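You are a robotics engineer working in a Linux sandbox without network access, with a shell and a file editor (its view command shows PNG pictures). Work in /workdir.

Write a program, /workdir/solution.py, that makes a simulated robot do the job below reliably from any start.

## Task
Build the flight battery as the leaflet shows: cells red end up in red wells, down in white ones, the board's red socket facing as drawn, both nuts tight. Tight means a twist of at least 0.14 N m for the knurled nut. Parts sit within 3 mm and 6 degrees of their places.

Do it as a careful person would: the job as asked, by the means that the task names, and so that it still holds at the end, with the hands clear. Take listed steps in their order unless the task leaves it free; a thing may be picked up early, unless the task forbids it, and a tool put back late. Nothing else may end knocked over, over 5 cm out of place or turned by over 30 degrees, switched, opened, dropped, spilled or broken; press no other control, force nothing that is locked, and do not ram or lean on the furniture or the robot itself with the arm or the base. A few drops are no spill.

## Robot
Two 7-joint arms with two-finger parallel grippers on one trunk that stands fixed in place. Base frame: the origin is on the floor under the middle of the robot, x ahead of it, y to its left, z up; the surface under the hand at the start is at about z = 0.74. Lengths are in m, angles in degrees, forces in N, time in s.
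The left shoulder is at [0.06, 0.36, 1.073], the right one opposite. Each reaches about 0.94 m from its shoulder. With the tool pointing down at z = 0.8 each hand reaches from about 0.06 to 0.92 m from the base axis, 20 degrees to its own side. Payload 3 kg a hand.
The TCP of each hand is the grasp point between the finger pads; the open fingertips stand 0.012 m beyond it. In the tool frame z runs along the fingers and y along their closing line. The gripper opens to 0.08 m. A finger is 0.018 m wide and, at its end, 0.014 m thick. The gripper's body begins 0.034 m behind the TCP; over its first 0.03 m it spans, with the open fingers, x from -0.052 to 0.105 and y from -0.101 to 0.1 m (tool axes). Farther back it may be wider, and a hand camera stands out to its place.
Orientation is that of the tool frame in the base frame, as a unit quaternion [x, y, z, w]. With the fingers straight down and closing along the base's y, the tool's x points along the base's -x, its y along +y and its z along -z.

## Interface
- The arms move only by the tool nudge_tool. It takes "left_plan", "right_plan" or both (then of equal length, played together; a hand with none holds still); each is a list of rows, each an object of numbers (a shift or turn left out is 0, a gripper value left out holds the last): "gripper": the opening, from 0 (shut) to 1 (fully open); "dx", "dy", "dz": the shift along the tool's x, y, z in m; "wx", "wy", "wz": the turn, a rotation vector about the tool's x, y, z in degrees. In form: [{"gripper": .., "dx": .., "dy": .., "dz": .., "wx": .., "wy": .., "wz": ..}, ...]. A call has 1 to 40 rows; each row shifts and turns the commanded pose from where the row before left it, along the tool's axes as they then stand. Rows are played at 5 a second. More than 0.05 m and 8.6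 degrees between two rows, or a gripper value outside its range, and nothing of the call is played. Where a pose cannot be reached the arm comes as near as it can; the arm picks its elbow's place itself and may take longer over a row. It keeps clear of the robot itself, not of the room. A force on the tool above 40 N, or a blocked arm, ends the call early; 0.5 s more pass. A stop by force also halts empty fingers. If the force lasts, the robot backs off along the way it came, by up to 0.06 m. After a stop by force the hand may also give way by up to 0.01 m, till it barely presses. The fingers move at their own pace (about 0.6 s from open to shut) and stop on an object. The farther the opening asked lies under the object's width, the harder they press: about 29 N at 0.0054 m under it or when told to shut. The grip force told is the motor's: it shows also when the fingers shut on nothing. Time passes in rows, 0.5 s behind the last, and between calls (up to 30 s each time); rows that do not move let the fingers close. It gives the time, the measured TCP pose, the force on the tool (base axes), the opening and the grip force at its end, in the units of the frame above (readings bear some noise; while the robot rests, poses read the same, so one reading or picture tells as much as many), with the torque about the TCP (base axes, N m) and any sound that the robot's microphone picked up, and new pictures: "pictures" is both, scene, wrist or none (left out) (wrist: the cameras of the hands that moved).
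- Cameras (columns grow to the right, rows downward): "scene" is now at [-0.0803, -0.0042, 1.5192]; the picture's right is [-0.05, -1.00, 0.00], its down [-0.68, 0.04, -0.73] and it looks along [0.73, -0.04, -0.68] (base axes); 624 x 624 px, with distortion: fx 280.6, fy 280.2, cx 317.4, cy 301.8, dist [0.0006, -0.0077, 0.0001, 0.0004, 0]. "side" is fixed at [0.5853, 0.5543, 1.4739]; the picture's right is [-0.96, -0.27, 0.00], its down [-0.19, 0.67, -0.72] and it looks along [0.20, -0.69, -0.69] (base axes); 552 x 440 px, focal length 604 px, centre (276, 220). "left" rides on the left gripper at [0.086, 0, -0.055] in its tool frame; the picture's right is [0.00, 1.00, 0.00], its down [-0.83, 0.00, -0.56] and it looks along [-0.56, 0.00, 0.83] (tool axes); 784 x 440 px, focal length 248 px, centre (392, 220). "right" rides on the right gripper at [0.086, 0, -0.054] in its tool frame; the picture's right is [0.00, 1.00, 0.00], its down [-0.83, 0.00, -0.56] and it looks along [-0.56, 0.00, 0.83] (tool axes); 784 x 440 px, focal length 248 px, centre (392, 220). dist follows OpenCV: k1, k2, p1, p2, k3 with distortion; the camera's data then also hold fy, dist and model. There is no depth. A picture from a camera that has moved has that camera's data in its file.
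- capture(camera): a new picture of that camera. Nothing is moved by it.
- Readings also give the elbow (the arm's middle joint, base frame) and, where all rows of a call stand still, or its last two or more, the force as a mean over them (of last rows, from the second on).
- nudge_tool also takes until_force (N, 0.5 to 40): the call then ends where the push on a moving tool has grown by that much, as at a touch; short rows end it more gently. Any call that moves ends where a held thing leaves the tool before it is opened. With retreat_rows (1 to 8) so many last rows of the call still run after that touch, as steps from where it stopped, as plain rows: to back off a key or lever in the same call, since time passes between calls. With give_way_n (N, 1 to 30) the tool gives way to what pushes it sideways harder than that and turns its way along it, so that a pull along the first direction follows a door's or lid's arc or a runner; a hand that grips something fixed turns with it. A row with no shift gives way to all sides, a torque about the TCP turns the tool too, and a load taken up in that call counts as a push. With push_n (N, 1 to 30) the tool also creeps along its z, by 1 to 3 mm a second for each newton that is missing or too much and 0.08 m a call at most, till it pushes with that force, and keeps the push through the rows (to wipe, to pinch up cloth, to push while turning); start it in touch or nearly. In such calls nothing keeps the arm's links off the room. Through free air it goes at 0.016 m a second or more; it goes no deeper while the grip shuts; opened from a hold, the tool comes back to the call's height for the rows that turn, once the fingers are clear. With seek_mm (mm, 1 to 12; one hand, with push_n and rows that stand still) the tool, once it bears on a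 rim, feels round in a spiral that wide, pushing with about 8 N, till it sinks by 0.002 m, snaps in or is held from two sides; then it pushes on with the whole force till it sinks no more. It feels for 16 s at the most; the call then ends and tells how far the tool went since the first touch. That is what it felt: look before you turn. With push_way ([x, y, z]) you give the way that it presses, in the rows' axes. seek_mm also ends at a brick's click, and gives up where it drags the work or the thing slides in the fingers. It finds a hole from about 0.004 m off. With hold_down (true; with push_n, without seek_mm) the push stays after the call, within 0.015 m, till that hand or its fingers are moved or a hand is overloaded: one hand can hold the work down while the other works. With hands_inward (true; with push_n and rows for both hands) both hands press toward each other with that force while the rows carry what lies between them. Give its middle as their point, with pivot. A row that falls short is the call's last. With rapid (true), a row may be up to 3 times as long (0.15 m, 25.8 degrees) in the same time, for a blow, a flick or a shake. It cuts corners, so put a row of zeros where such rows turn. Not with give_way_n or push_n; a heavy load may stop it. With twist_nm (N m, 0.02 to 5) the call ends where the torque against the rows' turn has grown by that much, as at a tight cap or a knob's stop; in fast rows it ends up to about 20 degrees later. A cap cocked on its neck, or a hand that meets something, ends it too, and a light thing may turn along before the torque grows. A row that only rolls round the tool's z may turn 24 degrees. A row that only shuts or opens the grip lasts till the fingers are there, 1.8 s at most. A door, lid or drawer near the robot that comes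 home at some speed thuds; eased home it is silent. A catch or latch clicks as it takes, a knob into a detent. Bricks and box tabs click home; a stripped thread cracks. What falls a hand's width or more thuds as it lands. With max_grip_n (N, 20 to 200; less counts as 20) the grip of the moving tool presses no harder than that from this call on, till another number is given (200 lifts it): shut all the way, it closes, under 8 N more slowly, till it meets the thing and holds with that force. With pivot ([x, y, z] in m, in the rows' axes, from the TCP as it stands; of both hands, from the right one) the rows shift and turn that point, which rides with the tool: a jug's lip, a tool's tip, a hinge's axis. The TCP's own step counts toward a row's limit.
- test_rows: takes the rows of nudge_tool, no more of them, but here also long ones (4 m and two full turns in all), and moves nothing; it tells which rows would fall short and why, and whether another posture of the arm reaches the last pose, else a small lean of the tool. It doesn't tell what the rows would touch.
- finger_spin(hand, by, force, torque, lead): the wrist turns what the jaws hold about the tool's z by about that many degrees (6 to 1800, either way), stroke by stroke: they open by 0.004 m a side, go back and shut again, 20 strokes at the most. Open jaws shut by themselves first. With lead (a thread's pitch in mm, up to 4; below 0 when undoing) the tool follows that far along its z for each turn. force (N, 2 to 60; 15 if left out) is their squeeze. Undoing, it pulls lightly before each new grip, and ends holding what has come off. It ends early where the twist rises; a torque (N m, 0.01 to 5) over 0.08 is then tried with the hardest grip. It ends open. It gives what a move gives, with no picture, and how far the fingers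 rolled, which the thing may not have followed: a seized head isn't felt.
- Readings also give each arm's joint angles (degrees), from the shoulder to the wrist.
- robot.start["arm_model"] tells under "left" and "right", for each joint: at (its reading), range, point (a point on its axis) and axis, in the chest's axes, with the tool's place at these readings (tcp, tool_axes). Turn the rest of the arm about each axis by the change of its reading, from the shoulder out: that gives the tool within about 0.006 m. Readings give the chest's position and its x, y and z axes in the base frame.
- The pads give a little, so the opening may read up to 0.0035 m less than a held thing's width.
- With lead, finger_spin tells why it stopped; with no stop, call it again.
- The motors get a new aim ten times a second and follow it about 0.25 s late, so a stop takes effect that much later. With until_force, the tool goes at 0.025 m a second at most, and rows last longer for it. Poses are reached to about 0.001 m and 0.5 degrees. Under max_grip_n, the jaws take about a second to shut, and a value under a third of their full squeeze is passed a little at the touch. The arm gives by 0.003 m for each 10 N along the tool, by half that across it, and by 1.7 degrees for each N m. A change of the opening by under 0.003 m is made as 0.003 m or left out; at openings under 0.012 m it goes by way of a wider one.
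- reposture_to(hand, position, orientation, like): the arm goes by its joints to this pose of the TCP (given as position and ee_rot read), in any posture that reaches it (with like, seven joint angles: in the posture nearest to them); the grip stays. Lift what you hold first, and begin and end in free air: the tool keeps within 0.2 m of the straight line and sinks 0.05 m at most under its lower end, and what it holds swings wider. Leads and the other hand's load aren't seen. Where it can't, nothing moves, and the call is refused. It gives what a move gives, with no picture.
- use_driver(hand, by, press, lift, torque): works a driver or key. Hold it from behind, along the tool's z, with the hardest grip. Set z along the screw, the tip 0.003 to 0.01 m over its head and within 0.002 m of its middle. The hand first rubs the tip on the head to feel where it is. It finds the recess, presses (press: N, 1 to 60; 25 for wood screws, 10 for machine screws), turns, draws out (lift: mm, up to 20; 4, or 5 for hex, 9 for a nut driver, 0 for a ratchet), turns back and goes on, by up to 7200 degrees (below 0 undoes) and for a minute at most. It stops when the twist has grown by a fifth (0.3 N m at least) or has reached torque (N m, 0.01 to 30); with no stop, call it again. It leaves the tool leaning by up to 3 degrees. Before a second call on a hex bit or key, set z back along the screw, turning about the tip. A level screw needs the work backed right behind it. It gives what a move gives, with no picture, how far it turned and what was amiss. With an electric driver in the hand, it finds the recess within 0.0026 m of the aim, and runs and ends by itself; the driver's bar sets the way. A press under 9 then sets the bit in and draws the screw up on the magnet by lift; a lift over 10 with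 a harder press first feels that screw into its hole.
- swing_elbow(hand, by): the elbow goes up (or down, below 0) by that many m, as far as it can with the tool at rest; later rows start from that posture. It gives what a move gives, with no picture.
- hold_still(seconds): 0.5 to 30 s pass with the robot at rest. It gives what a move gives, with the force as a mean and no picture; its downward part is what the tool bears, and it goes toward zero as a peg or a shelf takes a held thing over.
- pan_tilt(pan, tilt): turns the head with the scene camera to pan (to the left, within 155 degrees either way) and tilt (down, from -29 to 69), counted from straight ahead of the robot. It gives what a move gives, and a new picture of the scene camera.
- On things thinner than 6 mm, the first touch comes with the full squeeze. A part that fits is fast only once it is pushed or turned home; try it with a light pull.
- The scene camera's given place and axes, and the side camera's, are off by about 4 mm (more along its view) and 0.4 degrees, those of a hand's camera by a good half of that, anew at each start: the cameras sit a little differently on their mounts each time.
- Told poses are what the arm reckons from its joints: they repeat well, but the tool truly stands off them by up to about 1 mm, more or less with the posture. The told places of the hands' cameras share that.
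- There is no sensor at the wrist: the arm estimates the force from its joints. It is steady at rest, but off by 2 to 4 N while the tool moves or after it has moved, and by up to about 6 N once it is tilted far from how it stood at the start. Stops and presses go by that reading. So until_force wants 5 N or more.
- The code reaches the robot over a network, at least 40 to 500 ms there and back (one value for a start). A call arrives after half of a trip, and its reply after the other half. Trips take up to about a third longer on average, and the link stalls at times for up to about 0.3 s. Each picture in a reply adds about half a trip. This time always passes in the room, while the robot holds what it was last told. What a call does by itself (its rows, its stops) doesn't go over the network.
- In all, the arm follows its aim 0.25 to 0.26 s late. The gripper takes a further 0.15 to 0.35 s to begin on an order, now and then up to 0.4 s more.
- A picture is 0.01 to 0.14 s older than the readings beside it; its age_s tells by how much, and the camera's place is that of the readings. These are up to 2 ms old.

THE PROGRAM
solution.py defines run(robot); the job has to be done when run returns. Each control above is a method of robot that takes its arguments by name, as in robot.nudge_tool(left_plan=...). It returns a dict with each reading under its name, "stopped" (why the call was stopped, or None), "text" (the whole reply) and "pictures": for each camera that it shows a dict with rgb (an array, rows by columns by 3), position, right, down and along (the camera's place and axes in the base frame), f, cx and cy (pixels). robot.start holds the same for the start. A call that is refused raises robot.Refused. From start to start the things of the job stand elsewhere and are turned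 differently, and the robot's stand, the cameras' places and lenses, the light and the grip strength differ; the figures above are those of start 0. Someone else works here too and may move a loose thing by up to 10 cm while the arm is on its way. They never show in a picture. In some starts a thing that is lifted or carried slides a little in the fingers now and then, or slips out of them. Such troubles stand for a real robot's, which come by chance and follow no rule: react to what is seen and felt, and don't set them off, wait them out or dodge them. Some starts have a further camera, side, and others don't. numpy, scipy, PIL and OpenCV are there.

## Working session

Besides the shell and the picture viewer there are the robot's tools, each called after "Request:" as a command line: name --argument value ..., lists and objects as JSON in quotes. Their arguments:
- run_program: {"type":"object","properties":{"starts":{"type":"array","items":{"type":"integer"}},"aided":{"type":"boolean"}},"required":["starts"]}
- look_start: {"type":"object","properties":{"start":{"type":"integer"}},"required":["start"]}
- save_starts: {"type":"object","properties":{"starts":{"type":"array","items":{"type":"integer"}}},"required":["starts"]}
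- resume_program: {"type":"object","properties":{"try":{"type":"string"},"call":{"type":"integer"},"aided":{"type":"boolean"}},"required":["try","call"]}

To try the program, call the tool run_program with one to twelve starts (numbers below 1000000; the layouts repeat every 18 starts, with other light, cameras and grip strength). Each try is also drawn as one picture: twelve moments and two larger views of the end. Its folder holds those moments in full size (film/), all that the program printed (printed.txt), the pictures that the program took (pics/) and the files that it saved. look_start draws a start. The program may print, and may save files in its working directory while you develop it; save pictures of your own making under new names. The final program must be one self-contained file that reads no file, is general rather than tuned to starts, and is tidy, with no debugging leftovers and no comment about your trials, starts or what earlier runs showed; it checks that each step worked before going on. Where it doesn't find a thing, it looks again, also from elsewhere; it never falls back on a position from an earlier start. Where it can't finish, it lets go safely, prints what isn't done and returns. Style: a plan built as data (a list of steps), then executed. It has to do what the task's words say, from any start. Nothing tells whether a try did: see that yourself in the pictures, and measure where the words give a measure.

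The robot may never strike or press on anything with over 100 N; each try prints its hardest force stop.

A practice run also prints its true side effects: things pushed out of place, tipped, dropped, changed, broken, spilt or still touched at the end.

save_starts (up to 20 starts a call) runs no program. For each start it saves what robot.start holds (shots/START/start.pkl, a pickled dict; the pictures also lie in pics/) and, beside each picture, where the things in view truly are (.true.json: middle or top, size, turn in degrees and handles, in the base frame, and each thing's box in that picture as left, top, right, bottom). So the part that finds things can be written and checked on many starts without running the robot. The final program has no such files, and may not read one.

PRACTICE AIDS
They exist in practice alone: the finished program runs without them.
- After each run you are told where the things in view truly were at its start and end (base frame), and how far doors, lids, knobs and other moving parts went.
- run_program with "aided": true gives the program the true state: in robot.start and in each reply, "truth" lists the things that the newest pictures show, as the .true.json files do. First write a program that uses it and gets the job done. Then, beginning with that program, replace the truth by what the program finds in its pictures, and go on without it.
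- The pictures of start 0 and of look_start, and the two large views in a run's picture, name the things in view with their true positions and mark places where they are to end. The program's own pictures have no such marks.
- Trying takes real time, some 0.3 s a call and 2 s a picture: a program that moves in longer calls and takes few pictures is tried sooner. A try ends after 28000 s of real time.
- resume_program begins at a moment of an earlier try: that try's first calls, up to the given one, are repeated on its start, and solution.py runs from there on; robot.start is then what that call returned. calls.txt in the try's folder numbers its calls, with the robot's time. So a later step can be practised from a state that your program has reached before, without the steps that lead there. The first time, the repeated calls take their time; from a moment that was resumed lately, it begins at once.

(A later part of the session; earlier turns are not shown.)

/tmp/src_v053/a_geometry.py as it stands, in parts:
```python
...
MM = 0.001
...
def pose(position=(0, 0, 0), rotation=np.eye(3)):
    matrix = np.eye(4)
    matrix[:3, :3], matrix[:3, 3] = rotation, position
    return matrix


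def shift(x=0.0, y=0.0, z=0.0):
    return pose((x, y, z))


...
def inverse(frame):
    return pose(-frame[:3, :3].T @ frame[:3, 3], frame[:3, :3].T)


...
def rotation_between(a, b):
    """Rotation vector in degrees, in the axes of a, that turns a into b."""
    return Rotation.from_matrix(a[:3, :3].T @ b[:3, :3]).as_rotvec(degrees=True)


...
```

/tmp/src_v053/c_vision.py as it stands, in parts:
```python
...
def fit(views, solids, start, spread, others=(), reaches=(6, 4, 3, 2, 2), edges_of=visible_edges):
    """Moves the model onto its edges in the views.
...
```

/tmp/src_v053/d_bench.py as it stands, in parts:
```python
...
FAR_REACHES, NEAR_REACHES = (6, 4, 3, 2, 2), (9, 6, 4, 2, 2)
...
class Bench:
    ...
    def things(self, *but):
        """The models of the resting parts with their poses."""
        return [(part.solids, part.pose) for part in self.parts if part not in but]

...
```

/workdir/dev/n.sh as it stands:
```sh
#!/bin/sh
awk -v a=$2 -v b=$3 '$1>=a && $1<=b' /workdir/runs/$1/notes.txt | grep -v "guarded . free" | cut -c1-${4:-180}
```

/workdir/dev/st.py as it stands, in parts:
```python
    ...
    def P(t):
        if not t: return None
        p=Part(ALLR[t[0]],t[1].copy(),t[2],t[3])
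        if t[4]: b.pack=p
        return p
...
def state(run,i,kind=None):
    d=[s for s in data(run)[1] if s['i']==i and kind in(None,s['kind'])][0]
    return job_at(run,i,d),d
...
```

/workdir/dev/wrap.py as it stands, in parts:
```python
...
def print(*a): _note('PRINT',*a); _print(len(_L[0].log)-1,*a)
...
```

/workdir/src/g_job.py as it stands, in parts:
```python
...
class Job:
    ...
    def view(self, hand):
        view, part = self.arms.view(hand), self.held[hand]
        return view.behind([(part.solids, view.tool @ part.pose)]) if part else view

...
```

Request:
run_program --starts '[184,185,186,187,188,189,191,192,193,194,195,196]'

```text
start 184: the program ran to its end; ended at 706 s after 326 calls; force stops 0; side effects: none; picture: runs/054_start184/film.png
truly, at the start (base frame, m): pack base middle [0.644, 0.171, 0.78], turned 28.0 degrees; flight cell middle [0.667, 0.013, 0.776], turned -107.0 degrees; flight cell middle [0.655, -0.027, 0.776], turned -57.0 degrees; flight cell middle [0.707, 0.001, 0.776], turned -7.0 degrees; flight cell middle [0.695, -0.039, 0.776], turned 43.0 degrees; flight cell middle [0.747, -0.011, 0.776], turned 93.0 degrees; flight cell middle [0.735, -0.051, 0.776], turned 143.0 degrees; cell spacer middle [0.725, -0.194, 0.746], turned -104.0 degrees; contact board middle [0.681, -0.38, 0.748], turned 21.0 degrees; knurled nut middle [0.627, -0.193, 0.746], turned -16.0 degrees; knurled nut middle [0.619, -0.288, 0.746], turned -63.0 degrees; cell holder middle [0.701, -0.019, 0.748], turned -107.0 degrees; receiver middle [0.72, -0.525, 0.767], turned -90.0 degrees; card holder middle [0.72, -0.525, 0.747], turned -90.0 degrees
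truly, at the end (base frame, m): pack base middle [0.617, 0.132, 0.78], turned 94.0 degrees; flight cell middle [0.636, 0.109, 0.777], turned -43.0 degrees; flight cell middle [0.634, 0.133, 0.777], turned -69.0 degrees; flight cell middle [0.632, 0.157, 0.777], turned 57.0 degrees; flight cell middle [0.599, 0.13, 0.777], turned 16.0 degrees; flight cell middle [0.601, 0.107, 0.777], turned 112.0 degrees; flight cell middle [0.598, 0.154, 0.777], turned -160.0 degrees; cell spacer middle [0.617, 0.132, 0.805], turned -86.0 degrees; contact board middle [0.617, 0.131, 0.82], turned 94.0 degrees; knurled nut middle [0.62, 0.084, 0.82], turned -32.0 degrees; knurled nut middle [0.613, 0.18, 0.819], turned -106.0 degrees; receiver middle [0.72, -0.525, 0.767], turned -90.0 degrees; card holder middle [0.72, -0.525, 0.747], turned -90.0 degrees; timer cover middle [0.725, -0.7, 0.78], turned -90.0 degrees
326 The flight battery is built.

start 185: the program ran to its end; ended at 896 s after 362 calls; force stops 0; side effects: none; picture: runs/054_start185/film.png
truly, at the start (base frame, m): pack base middle [0.814, 0.15, 0.78], turned 12.0 degrees; flight cell middle [0.758, 0.33, 0.776], turned -78.0 degrees; flight cell middle [0.767, 0.289, 0.776], turned -28.0 degrees; flight cell middle [0.799, 0.339, 0.776], turned 22.0 degrees; flight cell middle [0.808, 0.298, 0.776], turned 72.0 degrees; flight cell middle [0.84, 0.348, 0.776], turned 122.0 degrees; flight cell middle [0.849, 0.307, 0.776], turned 172.0 degrees; cell spacer middle [0.606, 0.167, 0.746], turned 178.0 degrees; contact board middle [0.716, -0.091, 0.748], turned -92.0 degrees; knurled nut middle [0.616, -0.022, 0.746], turned -167.0 degrees; knurled nut middle [0.709, -0.002,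 0.746], turned 145.0 degrees
truly, at the end (base frame, m): pack base middle [0.723, 0.127, 0.78], turned 90.0 degrees; flight cell middle [0.741, 0.103, 0.777], turned -138.0 degrees; flight cell middle [0.74, 0.127, 0.777], turned -73.0 degrees; flight cell middle [0.74, 0.151, 0.777], turned 53.0 degrees; flight cell middle [0.706, 0.127, 0.777], turned 12.0 degrees; flight cell middle [0.706, 0.103, 0.777], turned 78.0 degrees; flight cell middle [0.705, 0.151, 0.777], turned -137.0 degrees; cell spacer middle [0.723, 0.127, 0.805], turned 90.0 degrees; contact board middle [0.723, 0.127, 0.82], turned 90.0 degrees; knurled nut middle [0.722, 0.175, 0.819], turned 107.0 degrees; knurled nut middle [0.723, 0.079, 0.82], turned 72.0 degrees; timer cover middle [0.725, -0.5, 0.78], turned -90.0 degrees; receiver middle [0.72, -0.325, 0.767], turned -90.0 degrees; card holder middle [0.72, -0.325, 0.747], turned -90.0 degrees; cell holder middle [0.804, 0.318, 0.748], turned -78.0 degrees; lap timer leaflet middle [1.014, -0.5, 0.873], turned -90.0 degrees
86 cell red end down in the well at (24, 17.5): the right hand can't put the cell in as it holds it
178 screw nut 2 on: the fingers missed the nut
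362 The flight battery is built.

start 186: the program ran to its end; ended at 724 s after 343 calls; force stops 0; side effects: none; picture: runs/054_start186/film.png
truly, at the start (base frame, m): 
truly, at the end (base frame, m): pack base middle [0.704, -0.036, 0.78], turned 99.0 degrees; flight cell middle [0.725, -0.056, 0.777], turned -133.0 degrees; flight cell middle [0.721, -0.033, 0.777], turned -66.0 degrees; flight cell middle [0.718, -0.009, 0.777], turned 59.0 degrees; flight cell middle [0.687, -0.038, 0.777], turned 20.0 degrees; flight cell middle [0.691, -0.062, 0.777], turned 85.0 degrees; flight cell middle [0.683, -0.014, 0.777], turned -115.0 degrees; cell spacer middle [0.704, -0.036, 0.805], turned -81.0 degrees; contact board middle [0.704, -0.036, 0.82], turned 99.0 degrees; knurled nut middle [0.697, 0.012, 0.819], turned -128.0 degrees; knurled nut middle [0.711, -0.083, 0.82], turned 142.0 degrees; receiver middle [0.72, -0.425, 0.767], turned -90.0 degrees; timer cover middle [0.725, -0.6, 0.78], turned -90.0 degrees; card holder middle [0.72, -0.425, 0.747], turned -90.0 degrees; cell holder middle [0.681, 0.202, 0.748], turned -95.0 degrees
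157 screw nut 2 on: the nut slipped out of the right hand
343 The flight battery is built.

start 187: the program ran to its end; ended at 782 s after 325 calls; force stops 0; side effects: none; picture: runs/054_start187/film.png
truly, at the start (base frame, m): 
truly, at the end (base frame, m): pack base middle [0.718, -0.003, 0.78], turned -99.0 degrees; flight cell middle [0.705, 0.023, 0.777], turned -147.0 degrees; flight cell middle [0.739, 0.018, 0.777], turned -66.0 degrees; flight cell middle [0.697, -0.024, 0.777], turned -46.0 degrees; flight cell middle [0.735, -0.006, 0.777], turned 2.0 degrees; flight cell middle [0.701, 0.0, 0.777], turned 84.0 degrees; flight cell middle [0.731, -0.029, 0.777], turned -152.0 degrees; cell spacer middle [0.718, -0.003, 0.805], turned 81.0 degrees; contact board middle [0.718, -0.003, 0.82], turned -99.0 degrees; knurled nut middle [0.726, 0.044, 0.82], turned -49.0 degrees; knurled nut middle [0.71, -0.05, 0.819], turned 24.0 degrees; receiver middle [0.72, -0.475, 0.767], turned -90.0 degrees; card holder middle [0.72, -0.475, 0.747], turned -90.0 degrees; timer cover middle [0.725, -0.65, 0.78], turned -90.0 degrees; cell holder middle [0.655, 0.157, 0.748], turned -78.0 degrees
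325 The flight battery is built.

start 188: the program ran to its end; ended at 791 s after 384 calls; force stops 0; side effects: none; picture: runs/054_start188/film.png
truly, at the start (base frame, m): 
truly, at the end (base frame, m): pack base middle [0.628, -0.002, 0.78], turned 92.0 degrees; flight cell middle [0.646, -0.025, 0.777], turned -141.0 degrees; flight cell middle [0.646, -0.001, 0.777], turned -59.0 degrees; flight cell middle [0.645, 0.023, 0.777], turned 51.0 degrees; flight cell middle [0.611, -0.002, 0.777], turned 11.0 degrees; flight cell middle [0.612, -0.026, 0.777], turned 76.0 degrees; flight cell middle [0.61, 0.022, 0.777], turned -165.0 degrees; cell spacer middle [0.628, -0.002, 0.805], turned 92.0 degrees; contact board middle [0.628, -0.002, 0.82], turned 92.0 degrees; knurled nut middle [0.626, 0.046, 0.819], turned -88.0 degrees; knurled nut middle [0.63, -0.05, 0.82], turned -98.0 degrees; receiver middle [0.72, -0.425, 0.767], turned -90.0 degrees; timer cover middle [0.725, -0.6, 0.78], turned -90.0 degrees; card holder middle [0.72, -0.425, 0.747], turned -90.0 degrees; cell holder middle [0.719, 0.26, 0.748], turned -82.0 degrees
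77 cell red end down in the well at (24, 17.5): the cell slipped out of the left hand
94 cell red end down in the well at (24, 17.5): the cell has to be set down and taken anew
384 The flight battery is built.

start 189: the program ran to its end; ended at 726 s after 331 calls; force stops 0; side effects: none; picture: runs/054_start189/film.png
truly, at the start (base frame, m): 
truly, at the end (base frame, m): pack base middle [0.631, -0.002, 0.78], turned -85.0 degrees; flight cell middle [0.611, 0.02, 0.777], turned -38.0 degrees; flight cell middle [0.646, 0.023, 0.777], turned -49.0 degrees; flight cell middle [0.615, -0.028, 0.777], turned -29.0 degrees; flight cell middle [0.648, -0.001, 0.777], turned 5.0 degrees; flight cell middle [0.613, -0.004, 0.777], turned 102.0 degrees; flight cell middle [0.65, -0.025, 0.777], turned -142.0 degrees; cell spacer middle [0.631, -0.002, 0.805], turned 95.0 degrees; contact board middle [0.631, -0.003, 0.82], turned -85.0 degrees; knurled nut middle [0.627, 0.045, 0.82], turned 74.0 degrees; knurled nut middle [0.635, -0.05, 0.819], turned 57.0 degrees; receiver middle [0.72, -0.475, 0.767], turned -90.0 degrees; card holder middle [0.72, -0.475, 0.747], turned -90.0 degrees; timer cover middle [0.725, -0.65, 0.78], turned -90.0 degrees
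331 The flight battery is built.

start 191: the program ran to its end; ended at 750 s after 359 calls; force stops 0; side effects: none; picture: runs/054_start191/film.png
truly, at the start (base frame, m): 
truly, at the end (base frame, m): pack base middle [0.647, 0.156, 0.78], turned -91.0 degrees; flight cell middle [0.63, 0.18, 0.777], turned -136.0 degrees; flight cell middle [0.63, 0.156, 0.777], turned -71.0 degrees; flight cell middle [0.63, 0.132, 0.777], turned -35.0 degrees; flight cell middle [0.664, 0.155, 0.777], turned -16.0 degrees; flight cell middle [0.665, 0.179, 0.777], turned 64.0 degrees; flight cell middle [0.664, 0.132, 0.777], turned 14.0 degrees; cell spacer middle [0.647, 0.156, 0.805], turned -91.0 degrees; contact board middle [0.647, 0.155, 0.82], turned -91.0 degrees; knurled nut middle [0.648, 0.204, 0.82], turned -144.0 degrees; knurled nut middle [0.646, 0.108, 0.819], turned -146.0 degrees; timer cover middle [0.725, -0.5, 0.78], turned -90.0 degrees; receiver middle [0.72, -0.325, 0.767], turned -90.0 degrees; card holder middle [0.72, -0.325, 0.747], turned -90.0 degrees; lap timer leaflet middle [1.014, -0.5, 0.873], turned -90.0 degrees
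86 cell red end down in the well at (24, 17.5): the cell slipped out of the right hand
359 The flight battery is built.

start 192: the program ran to its end; ended at 760 s after 342 calls; force stops 0; side effects: none; picture: runs/054_start192/film.png
truly, at the start (base frame, m): pack base middle [0.603, -0.043, 0.78], turned -93.0 degrees; flight cell middle [0.663, 0.146, 0.776], turned -66.0 degrees; flight cell middle [0.679, 0.107, 0.776], turned -16.0 degrees; flight cell middle [0.701, 0.163, 0.776], turned 34.0 degrees; flight cell middle [0.718, 0.124, 0.776], turned 84.0 degrees; flight cell middle [0.739, 0.18, 0.776], turned 134.0 degrees; flight cell middle [0.756, 0.141, 0.776], turned -176.0 degrees; cell spacer middle [0.842, -0.338, 0.746], turned -89.0 degrees; contact board middle [0.782, -0.087, 0.748], turned -81.0 degrees; knurled nut middle [0.589, -0.287, 0.746], turned -150.0 degrees; knurled nut middle [0.674, -0.291, 0.746], turned 126.0 degrees; cell holder middle [0.709, 0.144, 0.748], turned -66.0 degrees; receiver middle [0.72, -0.525, 0.767], turned -90.0 degrees; card holder middle [0.72, -0.525, 0.747], turned -90.0 degrees
truly, at the end (base frame, m): pack base middle [0.625, -0.013, 0.78], turned -91.0 degrees; flight cell middle [0.642, -0.038, 0.777], turned 95.0 degrees; flight cell middle [0.643, 0.01, 0.777], turned -32.0 degrees; flight cell middle [0.642, -0.014, 0.777], turned -43.0 degrees; flight cell middle [0.607, -0.037, 0.777], turned 98.0 degrees; flight cell middle [0.608, -0.013, 0.777], turned 102.0 degrees; flight cell middle [0.608, 0.011, 0.777], turned 106.0 degrees; cell spacer middle [0.625, -0.014, 0.806], turned -91.0 degrees; contact board middle [0.624, -0.013, 0.82], turned -91.0 degrees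; knurled nut middle [0.626, 0.035, 0.82], turned 140.0 degrees; knurled nut middle [0.624, -0.061, 0.82], turned 176.0 degrees; receiver middle [0.72, -0.525, 0.767], turned -90.0 degrees; card holder middle [0.72, -0.525, 0.747], turned -90.0 degrees; timer cover middle [0.725, -0.7, 0.78], turned -90.0 degrees
159 screw nut 2 on: the nut slipped out of the right hand
342 The flight battery is built.

start 193: the program ran to its end; ended at 762 s after 328 calls; force stops 0; side effects: none; picture: runs/054_start193/film.png
truly, at the start (base frame, m): 
truly, at the end (base frame, m): pack base middle [0.717, -0.093, 0.78], turned 95.0 degrees; flight cell middle [0.737, -0.115, 0.777], turned -136.0 degrees; flight cell middle [0.735, -0.092, 0.777], turned 19.0 degrees; flight cell middle [0.732, -0.068, 0.777], turned -21.0 degrees; flight cell middle [0.7, -0.095, 0.777], turned 16.0 degrees; flight cell middle [0.702, -0.119, 0.777], turned 89.0 degrees; flight cell middle [0.698, -0.071, 0.777], turned -136.0 degrees; cell spacer middle [0.717, -0.093, 0.805], turned -84.0 degrees; contact board middle [0.717, -0.094, 0.82], turned 96.0 degrees; knurled nut middle [0.712, -0.045, 0.819], turned 164.0 degrees; knurled nut middle [0.722, -0.141, 0.82], turned 78.0 degrees; receiver middle [0.72, -0.475, 0.767], turned -90.0 degrees; card holder middle [0.72, -0.475, 0.747], turned -90.0 degrees; timer cover middle [0.725, -0.65, 0.78], turned -90.0 degrees; cell holder middle [0.726, 0.205, 0.748], turned -80.0 degrees
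328 The flight battery is built.

start 194: the program ran to its end; ended at 713 s after 342 calls; force stops 0; side effects: none; picture: runs/054_start194/film.png
truly, at the start (base frame, m): 
truly, at the end (base frame, m): pack base middle [0.633, -0.013, 0.78], turned -92.0 degrees; flight cell middle [0.65, -0.037, 0.777], turned 154.0 degrees; flight cell middle [0.651, 0.011, 0.777], turned -77.0 degrees; flight cell middle [0.615, -0.036, 0.777], turned -58.0 degrees; flight cell middle [0.616, 0.012, 0.777], turned 8.0 degrees; flight cell middle [0.616, -0.012, 0.777], turned 43.0 degrees; flight cell middle [0.651, -0.013, 0.777], turned 122.0 degrees; cell spacer middle [0.633, -0.012, 0.806], turned -92.0 degrees; contact board middle [0.633, -0.012, 0.82], turned -92.0 degrees; knurled nut middle [0.634, 0.035, 0.82], turned -180.0 degrees; knurled nut middle [0.632, -0.061, 0.82], turned 151.0 degrees; receiver middle [0.72, -0.525, 0.767], turned -90.0 degrees; card holder middle [0.72, -0.525, 0.747], turned -90.0 degrees; timer cover middle [0.725, -0.7, 0.78], turned -90.0 degrees
159 screw nut 2 on: the fingers missed the nut
342 The flight battery is built.

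start 195: the program ran to its end; ended at 890 s after 346 calls; force stops 0; side effects: none; picture: runs/054_start195/film.png
truly, at the start (base frame, m): 
truly, at the end (base frame, m): pack base middle [0.627, 0.07, 0.78], turned 97.0 degrees; flight cell middle [0.642, 0.096, 0.777], turned -119.0 degrees; flight cell middle [0.612, 0.045, 0.777], turned -67.0 degrees; flight cell middle [0.647, 0.049, 0.777], turned -35.0 degrees; flight cell middle [0.61, 0.068, 0.777], turned 17.0 degrees; flight cell middle [0.645, 0.072, 0.777], turned 80.0 degrees; flight cell middle [0.607, 0.092, 0.777], turned -116.0 degrees; cell spacer middle [0.627, 0.07, 0.806], turned 97.0 degrees; contact board middle [0.627, 0.07, 0.82], turned 97.0 degrees; knurled nut middle [0.633, 0.023, 0.82], turned -106.0 degrees; knurled nut middle [0.621, 0.118, 0.82], turned 51.0 degrees; receiver middle [0.72, -0.425, 0.767], turned -90.0 degrees; timer cover middle [0.725, -0.6, 0.78], turned -90.0 degrees; card holder middle [0.72, -0.425, 0.747], turned -90.0 degrees; cell holder middle [0.738, 0.214, 0.748], turned -97.0 degrees
55 cell red end down in the well at (0, -17.5): the cell slipped out of the left hand
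346 The flight battery is built.

start 196: the program ran to its end; ended at 777 s after 348 calls; force stops 0; side effects: none; picture: runs/054_start196/film.png
truly, at the start (base frame, m): pack base middle [0.601, -0.149, 0.78], turned -82.0 degrees; flight cell middle [0.591, 0.095, 0.776], turned -15.0 degrees; flight cell middle [0.632, 0.084, 0.776], turned 35.0 degrees; flight cell middle [0.602, 0.135, 0.776], turned 85.0 degrees; flight cell middle [0.642, 0.125, 0.776], turned 135.0 degrees; flight cell middle [0.612, 0.176, 0.776], turned -175.0 degrees; flight cell middle [0.653, 0.165, 0.776], turned -125.0 degrees; cell spacer middle [0.903, -0.156, 0.746], turned -63.0 degrees; contact board middle [0.665, -0.035, 0.748], turned 120.0 degrees; knurled nut middle [0.759, -0.258, 0.746], turned -71.0 degrees; knurled nut middle [0.75, -0.208, 0.746], turned -42.0 degrees; cell holder middle [0.622, 0.13, 0.748], turned -15.0 degrees; flight battery leaflet middle [0.921, 0.109, 0.873], turned -44.0 degrees
truly, at the end (base frame, m): pack base middle [0.543, -0.03, 0.78], turned -88.0 degrees; flight cell middle [0.561, -0.053, 0.777], turned 28.0 degrees; flight cell middle [0.559, -0.006, 0.777], turned -8.0 degrees; flight cell middle [0.525, -0.007, 0.777], turned 148.0 degrees; flight cell middle [0.526, -0.054, 0.777], turned 126.0 degrees; flight cell middle [0.526, -0.031, 0.777], turned 158.0 degrees; flight cell middle [0.56, -0.03, 0.777], turned -166.0 degrees; cell spacer middle [0.543, -0.03, 0.805], turned -88.0 degrees; contact board middle [0.543, -0.03, 0.82], turned -88.0 degrees; knurled nut middle [0.545, -0.078, 0.82], turned -12.0 degrees; knurled nut middle [0.541, 0.018, 0.82], turned -122.0 degrees; cell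 holder middle [0.622, 0.13, 0.748], turned -15.0 degrees
12 set up the base: the base slipped out of the right hand
348 The flight battery is built.
```

```bash
cd /workdir; dev/n.sh 054_start185 170 196 200; echo; dev/n.sh 054_start194 152 178 200
```

```text
 170   locate base q0.98 n83/17  [723.3 118.6 740.3] y92.3 t[-0.  0.] moved [ 0.1 -0.5  0. ] 
 171 STEP screw nut 2 on t 487.7 real 302
 174   locate nut q1.00 n31/1  [616.3 -21.  740. ] y0.0 t[ 0. -0.] moved [ 0.6 -0.6  0. ] 
 174  grasp left nut 6 x 0.0 w 19.7 tips 3.5 yaw 285 pitch 0
 178 PRINT screw nut 2 on: the fingers missed the nut
 186  survey missing [] ba0(723 119 740 0.79) nu6(672 -91 740 1.00)
 188   locate base q0.76 n330/1  [722.  118.5 739.9] y92.4 t[0. 0.] moved [-1.  -0.1 -0. ] 
 188   seated nut False q0.00 n0/4 [0. 0. 0.]
 190   locate nut q1.00 n31/1  [671.9 -91.6 740. ] y-0.0 t[-0. -0.] moved [ 0.1 -0.3 -0. ] 
 190  grasp left nut 6 x 0.0 w 19.7 tips 3.5 yaw 270 pitch 0
 193  took w 18.9 N 33.9
 194   measure l nut q0.82 n23/1 [ 0.5 -0.1 15.5] moved [ 0.5 -0.   0.1] [-0. -0. -0.] z 834.6 
 194   locate base q0.67 n181/1  [722.5 118.8 739.9] y92.2 t[ 0. -0.] moved [0.5 0.3 0. ] 
 196   measure l nut q0.82 n23/1 [ 0.4 -0.1 15.6] moved [-0. -0.  0.] [ 0. -0. -0.] z 825.5 
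 196   locate base q0.72 n185/1  [722.5 119.4 739.9] y92.2 t[ 0. -0.] moved [ 0.1  0.6 -0.1] 

 152 STEP screw nut 2 on t 370.9 real 273
 155   locate nut q1.00 n32/1  [ 637.8 -337.2  740. ] y0.0 t[0. 0.] moved [ 0.5 -0.3 -0. ] 
 155  grasp right nut 6 x 0.0 w 19.7 tips 3.5 yaw 45 pitch 0
 159 PRINT screw nut 2 on: the fingers missed the nut
 167  survey missing [] ba0(632 -8 740 0.70) nu6(659 -250 740 1.00)
 169   locate base q0.72 n329/1  [632.6  -9.  739.7] y-89.8 t[-0. -0.] moved [ 0.8 -1.  -0.3] 
 169   seated nut False q0.23 n7/4 [-0.5 -0.1 -5.1]
 171   locate nut q1.00 n32/1  [ 659.1 -250.3  740. ] y-0.0 t[0. 0.] moved [ 0.2 -0.5 -0. ] 
 171  grasp right nut 6 x 0.0 w 19.7 tips 3.5 yaw 60 pitch 0
 174  took w 19.0 N 45.1
 175   measure r nut q0.82 n23/1 [-0.4 -0.  14.9] moved [ 0.1 -0.   0. ] [-0.   0.1 -0. ] z 833.4 
 175   locate base q0.72 n193/1  [633.2  -9.1 739.8] y-89.9 t[ 0. -0.] moved [ 0.6 -0.1  0.1] 
 177   measure r nut q0.82 n23/1 [-0.4 -0.  15. ] moved [-0. -0.  0.] [-0.   0.1  0. ] z 826.5 
 177   locate base q0.66 n174/1  [633.   -9.3 739.9] y-89.8 t[ 0. -0.] moved [-0.2 -0.2  0.1] 
 178    guarded r stop off [ 0.2 -0.1  3.3] F [-0.7, 0.4, 1.4]
```

Request:
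run_program --starts '[197,198,199,212,213,214,215,216,217,218,219,220]'

```text
start 197: the program ran to its end; ended at 864 s after 392 calls; force stops 0; side effects: none; picture: runs/055_start197/film.png
truly, at the start (base frame, m): pack base middle [0.81, 0.132, 0.78], turned -87.0 degrees; flight cell middle [0.612, 0.29, 0.772], turned -128.0 degrees; flight cell middle [0.759, 0.314, 0.776], turned -45.0 degrees; flight cell middle [0.804, 0.353, 0.776], turned 5.0 degrees; flight cell middle [0.801, 0.311, 0.776], turned 55.0 degrees; flight cell middle [0.846, 0.349, 0.776], turned 105.0 degrees; flight cell middle [0.842, 0.307, 0.776], turned 155.0 degrees; cell spacer middle [0.639, 0.172, 0.746], turned -104.0 degrees; contact board middle [0.653, -0.016, 0.748], turned -90.0 degrees; knurled nut middle [0.681, -0.175, 0.746], turned -77.0 degrees; knurled nut middle [0.653, -0.216, 0.746], turned -175.0 degrees; receiver middle [0.72, -0.325, 0.767], turned -90.0 degrees; card holder middle [0.72, -0.325, 0.747], turned -90.0 degrees
truly, at the end (base frame, m): pack base middle [0.764, -0.003, 0.78], turned -83.0 degrees; flight cell middle [0.744, 0.019, 0.777], turned -164.0 degrees; flight cell middle [0.747, -0.005, 0.777], turned -83.0 degrees; flight cell middle [0.75, -0.029, 0.777], turned -27.0 degrees; flight cell middle [0.781, -0.001, 0.777], turned -30.0 degrees; flight cell middle [0.778, 0.023, 0.777], turned 84.0 degrees; flight cell middle [0.784, -0.024, 0.777], turned -82.0 degrees; cell spacer middle [0.764, -0.003, 0.805], turned -83.0 degrees; contact board middle [0.764, -0.003, 0.82], turned -83.0 degrees; knurled nut middle [0.77, -0.05, 0.819], turned -154.0 degrees; knurled nut middle [0.758, 0.045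, 0.82], turned 80.0 degrees; timer cover middle [0.725, -0.5, 0.78], turned -90.0 degrees; receiver middle [0.72, -0.325, 0.767], turned -90.0 degrees; card holder middle [0.72, -0.325, 0.747], turned -90.0 degrees; cell holder middle [0.802, 0.332, 0.748], turned -95.0 degrees; lap timer leaflet middle [1.014, -0.5, 0.873], turned -90.0 degrees
33 cell red end up in the well at (24, -17.5): the cell slipped out of the left hand
62 cell red end up in the well at (0, 17.5): the cell slipped out of the left hand
74 cell red end up in the well at (0, 17.5): the cell is not where it was
209 screw nut 2 on: the fingers missed the nut
392 The flight battery is built.

start 198: the program ran to its end; ended at 785 s after 360 calls; force stops 0; side effects: none; picture: runs/055_start198/film.png
truly, at the start (base frame, m): 
truly, at the end (base frame, m): pack base middle [0.628, 0.223, 0.78], turned 89.0 degrees; flight cell middle [0.646, 0.246, 0.777], turned -82.0 degrees; flight cell middle [0.61, 0.199, 0.777], turned -33.0 degrees; flight cell middle [0.645, 0.198, 0.777], turned -42.0 degrees; flight cell middle [0.611, 0.223, 0.777], turned 113.0 degrees; flight cell middle [0.646, 0.223, 0.777], turned 102.0 degrees; flight cell middle [0.611, 0.247, 0.777], turned 161.0 degrees; cell spacer middle [0.628, 0.223, 0.805], turned -91.0 degrees; contact board middle [0.628, 0.223, 0.82], turned 89.0 degrees; knurled nut middle [0.627, 0.175, 0.819], turned 160.0 degrees; knurled nut middle [0.629, 0.271, 0.82], turned -99.0 degrees; receiver middle [0.72, -0.425, 0.767], turned -90.0 degrees; timer cover middle [0.725, -0.6, 0.78], turned -90.0 degrees; card holder middle [0.72, -0.425, 0.747], turned -90.0 degrees
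12 set up the base: the base slipped out of the left hand
99 cell red end down in the well at (24, 17.5): the right hand can't put the cell in as it holds it
360 The flight battery is built.

start 199: the program ran to its end; ended at 777 s after 343 calls; force stops 0; side effects: none; picture: runs/055_start199/film.png
truly, at the start (base frame, m): pack base middle [0.584, -0.148, 0.78], turned -87.0 degrees; flight cell middle [0.592, 0.131, 0.772], turned -107.0 degrees; flight cell middle [0.727, 0.078, 0.776], turned -35.0 degrees; flight cell middle [0.765, 0.123, 0.776], turned 15.0 degrees; flight cell middle [0.769, 0.081, 0.776], turned 65.0 degrees; flight cell middle [0.807, 0.127, 0.776], turned 115.0 degrees; flight cell middle [0.81, 0.085, 0.776], turned 165.0 degrees; cell spacer middle [0.817, -0.363, 0.746], turned -118.0 degrees; contact board middle [0.754, -0.176, 0.748], turned -100.0 degrees; knurled nut middle [0.673, -0.404, 0.746], turned -98.0 degrees; knurled nut middle [0.651, -0.14, 0.746], turned -93.0 degrees; cell holder middle [0.767, 0.102, 0.748], turned -85.0 degrees
truly, at the end (base frame, m): pack base middle [0.628, 0.001, 0.78], turned -92.0 degrees; flight cell middle [0.611, 0.026, 0.777], turned -124.0 degrees; flight cell middle [0.61, 0.002, 0.777], turned -53.0 degrees; flight cell middle [0.61, -0.022, 0.777], turned -37.0 degrees; flight cell middle [0.645, 0.001, 0.777], turned 2.0 degrees; flight cell middle [0.646, 0.025, 0.777], turned 68.0 degrees; flight cell middle [0.645, -0.023, 0.777], turned -97.0 degrees; cell spacer middle [0.628, 0.001, 0.805], turned -92.0 degrees; contact board middle [0.628, 0.001, 0.82], turned -92.0 degrees; knurled nut middle [0.626, -0.047, 0.819], turned -119.0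 degrees; knurled nut middle [0.63, 0.049, 0.82], turned -113.0 degrees; receiver middle [0.72, -0.525, 0.767], turned -90.0 degrees; card holder middle [0.72, -0.525, 0.747], turned -90.0 degrees; timer cover middle [0.725, -0.7, 0.78], turned -90.0 degrees
99 spacer: the spacer slipped out of the right hand
343 The flight battery is built.

start 212: the program ran to its end; ended at 761 s after 345 calls; force stops 0; side effects: none; picture: runs/055_start212/film.png
truly, at the start (base frame, m): 
truly, at the end (base frame, m): pack base middle [0.628, -0.018, 0.78], turned -86.0 degrees; flight cell middle [0.646, -0.041, 0.777], turned 160.0 degrees; flight cell middle [0.643, 0.007, 0.777], turned -71.0 degrees; flight cell middle [0.612, -0.043, 0.777], turned -52.0 degrees; flight cell middle [0.608, 0.005, 0.777], turned 15.0 degrees; flight cell middle [0.61, -0.019, 0.777], turned 49.0 degrees; flight cell middle [0.645, -0.016, 0.777], turned 129.0 degrees; cell spacer middle [0.627, -0.018, 0.806], turned -86.0 degrees; contact board middle [0.627, -0.018, 0.82], turned -86.0 degrees; knurled nut middle [0.624, 0.03, 0.82], turned -169.0 degrees; knurled nut middle [0.631, -0.066, 0.82], turned -176.0 degrees; receiver middle [0.72, -0.525, 0.767], turned -90.0 degrees; card holder middle [0.72, -0.525, 0.747], turned -90.0 degrees; timer cover middle [0.725, -0.7, 0.78], turned -90.0 degrees
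109 board: the board has shifted in the right hand
345 The flight battery is built.

start 213: the program ran to its end; ended at 698 s after 341 calls; force stops 0; side effects: none; picture: runs/055_start213/film.png
truly, at the start (base frame, m): 
truly, at the end (base frame, m): pack base middle [0.628, 0.072, 0.78], turned 98.0 degrees; flight cell middle [0.649, 0.051, 0.777], turned -135.0 degrees; flight cell middle [0.646, 0.075, 0.777], turned -69.0 degrees; flight cell middle [0.643, 0.099, 0.777], turned 57.0 degrees; flight cell middle [0.611, 0.07, 0.777], turned 19.0 degrees; flight cell middle [0.614, 0.046, 0.777], turned 81.0 degrees; flight cell middle [0.608, 0.093, 0.777], turned -116.0 degrees; cell spacer middle [0.628, 0.072, 0.805], turned 98.0 degrees; contact board middle [0.628, 0.073, 0.82], turned 98.0 degrees; knurled nut middle [0.622, 0.12, 0.819], turned 163.0 degrees; knurled nut middle [0.635, 0.025, 0.82], turned -57.0 degrees; receiver middle [0.72, -0.425, 0.767], turned -90.0 degrees; timer cover middle [0.725, -0.6, 0.78], turned -90.0 degrees; card holder middle [0.72, -0.425, 0.747], turned -90.0 degrees; cell holder middle [0.739, 0.214, 0.748], turned -97.0 degrees
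12 set up the base: the base slipped out of the left hand
341 The flight battery is built.

start 214: the program ran to its end; ended at 685 s after 329 calls; force stops 0; side effects: none; picture: runs/055_start214/film.png
truly, at the start (base frame, m): pack base middle [0.601, -0.149, 0.78], turned -82.0 degrees; flight cell middle [0.591, 0.094, 0.776], turned -15.0 degrees; flight cell middle [0.632, 0.084, 0.776], turned 35.0 degrees; flight cell middle [0.602, 0.135, 0.776], turned 85.0 degrees; flight cell middle [0.642, 0.124, 0.776], turned 135.0 degrees; flight cell middle [0.612, 0.176, 0.776], turned -175.0 degrees; flight cell middle [0.653, 0.165, 0.776], turned -125.0 degrees; cell spacer middle [0.903, -0.156, 0.746], turned -63.0 degrees; contact board middle [0.665, -0.035, 0.748], turned 120.0 degrees; knurled nut middle [0.758, -0.259, 0.746], turned -71.0 degrees; knurled nut middle [0.75, -0.208, 0.746], turned -42.0 degrees; cell holder middle [0.622, 0.13, 0.748], turned -15.0 degrees; flight battery leaflet middle [0.921, 0.108, 0.873], turned -44.0 degrees
truly, at the end (base frame, m): pack base middle [0.54, -0.042, 0.78], turned -87.0 degrees; flight cell middle [0.521, -0.019, 0.777], turned 47.0 degrees; flight cell middle [0.522, -0.043, 0.777], turned 23.0 degrees; flight cell middle [0.524, -0.067, 0.777], turned 58.0 degrees; flight cell middle [0.557, -0.042, 0.777], turned 124.0 degrees; flight cell middle [0.556, -0.018, 0.777], turned 158.0 degrees; flight cell middle [0.559, -0.065, 0.777], turned 176.0 degrees; cell spacer middle [0.54, -0.042, 0.805], turned -88.0 degrees; contact board middle [0.54, -0.042, 0.82], turned -88.0 degrees; knurled nut middle [0.542, -0.09, 0.819], turned -109.0 degrees; knurled nut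 middle [0.538, 0.005, 0.82], turned -49.0 degrees; cell holder middle [0.622, 0.13, 0.748], turned -15.0 degrees
329 The flight battery is built.

start 215: the program ran to its end; ended at 749 s after 346 calls; force stops 0; side effects: none; picture: runs/055_start215/film.png
truly, at the start (base frame, m): pack base middle [0.81, 0.132, 0.78], turned -87.0 degrees; flight cell middle [0.612, 0.29, 0.772], turned -128.0 degrees; flight cell middle [0.759, 0.314, 0.776], turned -45.0 degrees; flight cell middle [0.804, 0.353, 0.776], turned 5.0 degrees; flight cell middle [0.801, 0.311, 0.776], turned 55.0 degrees; flight cell middle [0.846, 0.349, 0.776], turned 105.0 degrees; flight cell middle [0.842, 0.307, 0.776], turned 155.0 degrees; cell spacer middle [0.639, 0.172, 0.746], turned -104.0 degrees; contact board middle [0.653, -0.016, 0.748], turned -90.0 degrees; knurled nut middle [0.681, -0.175, 0.746], turned -77.0 degrees; knurled nut middle [0.653, -0.216, 0.746], turned -175.0 degrees; receiver middle [0.72, -0.325, 0.767], turned -90.0 degrees; card holder middle [0.72, -0.325, 0.747], turned -90.0 degrees
truly, at the end (base frame, m): pack base middle [0.764, -0.005, 0.78], turned -85.0 degrees; flight cell middle [0.745, 0.017, 0.777], turned -165.0 degrees; flight cell middle [0.747, -0.007, 0.777], turned -84.0 degrees; flight cell middle [0.749, -0.03, 0.777], turned 55.0 degrees; flight cell middle [0.782, -0.004, 0.777], turned -3.0 degrees; flight cell middle [0.78, 0.02, 0.777], turned 81.0 degrees; flight cell middle [0.784, -0.027, 0.777], turned -110.0 degrees; cell spacer middle [0.765, -0.005, 0.805], turned -85.0 degrees; contact board middle [0.765, -0.006, 0.82], turned -85.0 degrees; knurled nut middle [0.768, -0.053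, 0.819], turned -142.0 degrees; knurled nut middle [0.76, 0.043, 0.82], turned 73.0 degrees; timer cover middle [0.725, -0.5, 0.78], turned -90.0 degrees; receiver middle [0.72, -0.325, 0.767], turned -90.0 degrees; card holder middle [0.72, -0.325, 0.747], turned -90.0 degrees; cell holder middle [0.802, 0.332, 0.748], turned -95.0 degrees; lap timer leaflet middle [1.014, -0.5, 0.873], turned -90.0 degrees
86 cell red end down in the well at (24, 17.5): the right hand can't put the cell in as it holds it
346 The flight battery is built.

start 216: the program ran to its end; ended at 803 s after 345 calls; force stops 0; side effects: none; picture: runs/055_start216/film.png
truly, at the start (base frame, m): 
truly, at the end (base frame, m): pack base middle [0.631, 0.225, 0.78], turned 95.0 degrees; flight cell middle [0.65, 0.203, 0.777], turned -139.0 degrees; flight cell middle [0.615, 0.2, 0.777], turned -27.0 degrees; flight cell middle [0.646, 0.25, 0.777], turned 54.0 degrees; flight cell middle [0.613, 0.223, 0.777], turned 119.0 degrees; flight cell middle [0.648, 0.227, 0.777], turned 108.0 degrees; flight cell middle [0.611, 0.247, 0.777], turned 167.0 degrees; cell spacer middle [0.631, 0.225, 0.805], turned -85.0 degrees; contact board middle [0.631, 0.225, 0.82], turned 95.0 degrees; knurled nut middle [0.634, 0.177, 0.82], turned -85.0 degrees; knurled nut middle [0.627, 0.273, 0.819], turned 174.0 degrees; receiver middle [0.72, -0.425, 0.767], turned -90.0 degrees; timer cover middle [0.725, -0.6, 0.78], turned -90.0 degrees; card holder middle [0.72, -0.425, 0.747], turned -90.0 degrees
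84 cell red end down in the well at (24, 17.5): the right hand can't put the cell in as it holds it
345 The flight battery is built.

start 217: the program ran to its end; ended at 771 s after 325 calls; force stops 0; side effects: none; picture: runs/055_start217/film.png
truly, at the start (base frame, m): pack base middle [0.584, -0.148, 0.78], turned -87.0 degrees; flight cell middle [0.592, 0.131, 0.772], turned -107.0 degrees; flight cell middle [0.727, 0.078, 0.776], turned -35.0 degrees; flight cell middle [0.765, 0.123, 0.776], turned 15.0 degrees; flight cell middle [0.769, 0.081, 0.776], turned 65.0 degrees; flight cell middle [0.807, 0.127, 0.776], turned 115.0 degrees; flight cell middle [0.81, 0.085, 0.776], turned 165.0 degrees; cell spacer middle [0.817, -0.363, 0.746], turned -118.0 degrees; contact board middle [0.754, -0.176, 0.748], turned -100.0 degrees; knurled nut middle [0.673, -0.404, 0.746], turned -98.0 degrees; knurled nut middle [0.651, -0.14, 0.746], turned -93.0 degrees; cell holder middle [0.767, 0.102, 0.748], turned -85.0 degrees; receiver middle [0.72, -0.525, 0.767], turned -90.0 degrees; card holder middle [0.72, -0.525, 0.747], turned -90.0 degrees
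truly, at the end (base frame, m): pack base middle [0.631, 0.004, 0.78], turned -94.0 degrees; flight cell middle [0.616, 0.029, 0.777], turned -125.0 degrees; flight cell middle [0.614, 0.005, 0.777], turned -69.0 degrees; flight cell middle [0.612, -0.019, 0.777], turned -35.0 degrees; flight cell middle [0.648, 0.003, 0.777], turned 2.0 degrees; flight cell middle [0.651, 0.027, 0.777], turned 80.0 degrees; flight cell middle [0.647, -0.021, 0.777], turned -98.0 degrees; cell spacer middle [0.631, 0.004, 0.805], turned -94.0 degrees; contact board middle [0.631, 0.004, 0.82], turned -94.0 degrees; knurled nut middle [0.628, -0.044, 0.819], turned -111.0 degrees; knurled nut middle [0.635, 0.052, 0.82], turned -112.0 degrees; receiver middle [0.72, -0.525, 0.767], turned -90.0 degrees; card holder middle [0.72, -0.525, 0.747], turned -90.0 degrees; timer cover middle [0.725, -0.7, 0.78], turned -90.0 degrees
325 The flight battery is built.

start 218: the program ran to its end; ended at 701 s after 331 calls; force stops 0; side effects: none; picture: runs/055_start218/film.png
truly, at the start (base frame, m): pack base middle [0.631, -0.038, 0.78], turned 138.0 degrees; flight cell middle [0.752, 0.134, 0.776], turned -69.0 degrees; flight cell middle [0.767, 0.095, 0.776], turned -19.0 degrees; flight cell middle [0.791, 0.15, 0.776], turned 31.0 degrees; flight cell middle [0.806, 0.11, 0.776], turned 81.0 degrees; flight cell middle [0.83, 0.165, 0.776], turned 131.0 degrees; flight cell middle [0.846, 0.126, 0.776], turned -179.0 degrees; cell spacer middle [0.797, -0.016, 0.746], turned -96.0 degrees; contact board middle [0.737, -0.311, 0.748], turned 10.0 degrees; knurled nut middle [0.631, -0.238, 0.746], turned -96.0 degrees; knurled nut middle [0.579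, -0.236, 0.746], turned -33.0 degrees; cell holder middle [0.799, 0.13, 0.748], turned -69.0 degrees; receiver middle [0.72, -0.525, 0.767], turned -90.0 degrees
truly, at the end (base frame, m): pack base middle [0.632, -0.003, 0.78], turned 96.0 degrees; flight cell middle [0.652, -0.025, 0.777], turned -122.0 degrees; flight cell middle [0.649, -0.001, 0.777], turned -43.0 degrees; flight cell middle [0.646, 0.023, 0.777], turned 63.0 degrees; flight cell middle [0.615, -0.005, 0.777], turned 13.0 degrees; flight cell middle [0.617, -0.028, 0.777], turned 78.0 degrees; flight cell middle [0.612, 0.019, 0.777], turned -86.0 degrees; cell spacer middle [0.632, -0.003, 0.805], turned -84.0 degrees; contact board middle [0.632, -0.003, 0.82], turned 96.0 degrees; knurled nut middle [0.637, -0.05, 0.82], turned -104.0 degrees; knurled nut middle [0.627, 0.045, 0.819], turned -46.0 degrees; receiver middle [0.72, -0.525, 0.767], turned -90.0 degrees; card holder middle [0.72, -0.525, 0.747], turned -90.0 degrees; timer cover middle [0.725, -0.7, 0.78], turned -90.0 degrees
331 The flight battery is built.

start 219: the program ran to its end; ended at 900 s after 351 calls; force stops 0; side effects: none; picture: runs/055_start219/film.png
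truly, at the start (base frame, m): pack base middle [0.787, -0.146, 0.78], turned 11.0 degrees; flight cell middle [0.559, 0.038, 0.772], turned 50.0 degrees; flight cell middle [0.744, 0.13, 0.776], turned -53.0 degrees; flight cell middle [0.795, 0.161, 0.776], turned -3.0 degrees; flight cell middle [0.785, 0.121, 0.776], turned 47.0 degrees; flight cell middle [0.835, 0.152, 0.776], turned 97.0 degrees; flight cell middle [0.826, 0.111, 0.776], turned 147.0 degrees; cell spacer middle [0.813, -0.314, 0.746], turned 125.0 degrees; contact board middle [0.734, 0.022, 0.748], turned -169.0 degrees; knurled nut middle [0.617, -0.196, 0.746], turned -105.0 degrees; knurled nut middle [0.66, -0.261, 0.746], turned 164.0 degrees; cell holder middle [0.79, 0.141, 0.748], turned -103.0 degrees
truly, at the end (base frame, m): pack base middle [0.707, -0.125, 0.78], turned 113.0 degrees; flight cell middle [0.732, -0.14, 0.777], turned 79.0 degrees; flight cell middle [0.723, -0.118, 0.777], turned -59.0 degrees; flight cell middle [0.713, -0.096, 0.777], turned -9.0 degrees; flight cell middle [0.691, -0.132, 0.777], turned 26.0 degrees; flight cell middle [0.7, -0.154, 0.777], turned 105.0 degrees; flight cell middle [0.681, -0.11, 0.777], turned -132.0 degrees; cell spacer middle [0.707, -0.125, 0.805], turned 113.0 degrees; contact board middle [0.706, -0.125, 0.82], turned 113.0 degrees; knurled nut middle [0.726, -0.169, 0.82], turned -106.0 degrees; knurled nut middle [0.688, -0.081, 0.819], turned 124.0 degrees; receiver middle [0.72, -0.525, 0.767], turned -90.0 degrees; card holder middle [0.72, -0.525, 0.747], turned -90.0 degrees; timer cover middle [0.725, -0.7, 0.78], turned -90.0 degrees
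84 cell red end down in the well at (24, 17.5): the cell slipped out of the left hand
351 The flight battery is built.

start 220: the program ran to its end; ended at 798 s after 356 calls; force stops 0; side effects: none; picture: runs/055_start220/film.png
truly, at the start (base frame, m): pack base middle [0.644, 0.171, 0.78], turned 28.0 degrees; flight cell middle [0.667, 0.014, 0.776], turned -107.0 degrees; flight cell middle [0.655, -0.027, 0.776], turned -57.0 degrees; flight cell middle [0.707, 0.001, 0.776], turned -7.0 degrees; flight cell middle [0.695, -0.039, 0.776], turned 43.0 degrees; flight cell middle [0.747, -0.011, 0.776], turned 93.0 degrees; flight cell middle [0.735, -0.051, 0.776], turned 143.0 degrees; cell spacer middle [0.725, -0.193, 0.746], turned -104.0 degrees; contact board middle [0.681, -0.38, 0.748], turned 21.0 degrees; knurled nut middle [0.627, -0.192, 0.746], turned -16.0 degrees; knurled nut middle [0.619, -0.288, 0.746], turned -63.0 degrees; cell holder middle [0.701, -0.019, 0.748], turned -107.0 degrees; receiver middle [0.72, -0.525, 0.767], turned -90.0 degrees; card holder middle [0.72, -0.525, 0.747], turned -90.0 degrees; flight battery leaflet middle [0.942, 0.019, 0.873], turned -92.0 degrees
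truly, at the end (base frame, m): pack base middle [0.616, 0.135, 0.78], turned 93.0 degrees; flight cell middle [0.633, 0.16, 0.777], turned -119.0 degrees; flight cell middle [0.598, 0.158, 0.777], turned -91.0 degrees; flight cell middle [0.635, 0.112, 0.777], turned -31.0 degrees; flight cell middle [0.599, 0.133, 0.777], turned 16.0 degrees; flight cell middle [0.634, 0.136, 0.777], turned 82.0 degrees; flight cell middle [0.6, 0.11, 0.777], turned -160.0 degrees; cell spacer middle [0.616, 0.134, 0.806], turned -87.0 degrees; contact board middle [0.616, 0.135, 0.82], turned 93.0 degrees; knurled nut middle [0.614, 0.182, 0.82], turned 3.0 degrees; knurled nut middle [0.619, 0.087, 0.82], turned -92.0 degrees; receiver middle [0.72, -0.525, 0.767], turned -90.0 degrees; card holder middle [0.72, -0.525, 0.747], turned -90.0 degrees; timer cover middle [0.725, -0.7, 0.78], turned -90.0 degrees
55 cell red end down in the well at (0, -17.5): the cell slipped out of the left hand
356 The flight battery is built.
```

```bash
cd /workdir; dev/n.sh 055_start212 100 132 200; cd dev; python3 - <<'E'
from st import *
run='055_start212'
j,d=state(run,109,'measure'); hand=d['hand']; view,part=j.arms.view(hand),j.held[hand]
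def fitted(slide, spread):
    axes = np.abs(part.pose[:3, :3].T)
    return fit([view], part.solids, view.tool @ shift(z=slide * MM) @ part.pose,(*axes @ spread[:3], *axes @ spread[3:]), j.bench.things(), NEAR_REACHES)
a=fitted(0, (1, 0.3, 0.4, 0.4, 0.7, 1.5)); print(a.quality,a.count)
for s in (0,4,8,12,-4,16):
    b=fitted(s, (3, 0.5, 3, 1.5, 4, 2)); P=inverse(view.tool)@b.pose; print(s,round(b.quality,2),b.count,P[:3,3]*1000,rotation_between(part.pose,P))
cv2.imwrite('/workdir/view/a.png',cv2.resize(view.rgb.clip(0,255).astype(np.uint8)[...,::-1],None,fx=1.5,fy=1.5))
E
```

```text
 100   measure r spacer q0.90 n244/1 [ 2.7  0.  18.6] moved [-0.2 -0.   0.2] [0.1 0.1 0. ] z 825.4 
 100   locate base q0.81 n151/1  [629.7 -15.9 740.1] y-89.6 t[-0.  0.] moved [ 0.   0.  -0.1] 
 101    guarded r stop off [0.6 0.3 3.3] F [-1.2, -0.6, 0.7]
 103   locate base q0.89 n375/1  [629.8 -16.  740.4] y-89.6 t[0. 0.] moved [ 0.1 -0.1  0.3] 
 103   seated spacer True q0.95 n262/2 [-0.   0.1 -0. ]
 103 STEP board t 247.7 real 183
 105   locate board q0.94 n274/1  [822.8 -53.2 740.1] y139.3 t[-0.  0.] moved [ 0.6 -2.3  0.1] 
 105  grasp right board 5 x 0.0 w 24 tips 5 yaw 270 pitch -16
 108  took w 23.0 N 40.0
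 109   measure r board q0.38 n74/6 [ 4.5  0.  18.9] moved [0. 0. 0.] [0. 0. 0.] z 833.9 
 109 PRINT board: the board has shifted in the right hand
 112    guarded r stop off [ 1.1 -0.2 19.5] F [-0.7, -0.2, -0.8]
 120  survey missing [] ba0(629 -14 740 0.88) bo5(629 -181 740 0.91) nu6(639 -337 740 1.00) nu6(727 -196 740 1.00)
 122   locate base q0.91 n81/17  [629.2 -15.4 740.2] y-89.4 t[0. 0.] moved [ 0.1 -1.3  0.2] 
 122   seated board False q0.00 n0/18 [0. 0. 0.]
 124   locate board q0.94 n280/1  [ 629.7 -180.2  740.1] y89.5 t[ 0. -0.] moved [1.1 0.6 0.1] 
 124  grasp right board 5 x 0.0 w 24 tips 5 yaw 270 pitch 0
 127  took w 23.0 N 40.3
 128   measure r board q0.70 n146/6 [ 0.4 -0.  16.3] moved [ 0.7 -0.  -0.7] [-0.4  0.1 -0.5] z 835.4 
 128   locate base q0.66 n239/1  [630.  -15.4 740.3] y-89.6 t[-0. -0.] moved [0.8 0.  0.1] 
 130   measure r board q0.73 n152/6 [ 0.5  0.  16.3] moved [ 0.1  0.  -0. ] [-0.2  0.1 -0. ] z 825.3 
 130   locate base q0.69 n231/1  [629.9 -15.7 740.4] y-89.6 t[-0.  0.] moved [-0.1 -0.2  0.1] 
0.3641025641025641 71
0 0.38 74 [ 5.35 -0.31 17.78] [-0.22  0.04 -0.03]
4 0.34 67 [ 4.97 -0.11 18.32] [-0.14 -0.26  0.27]
8 0.03 6 [ 3.13 -0.15 29.62] [1.03 1.21 0.14]
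12 0.07 17 [ 8.35  0.11 30.46] [-1.08 -0.61  0.67]
-4 0.36 71 [ 5.52 -0.35 17.51] [-0.31  0.24 -0.22]
16 0.08 18 [ 5.21  0.05 35.27] [ 1.67  0.05 -0.19]
```

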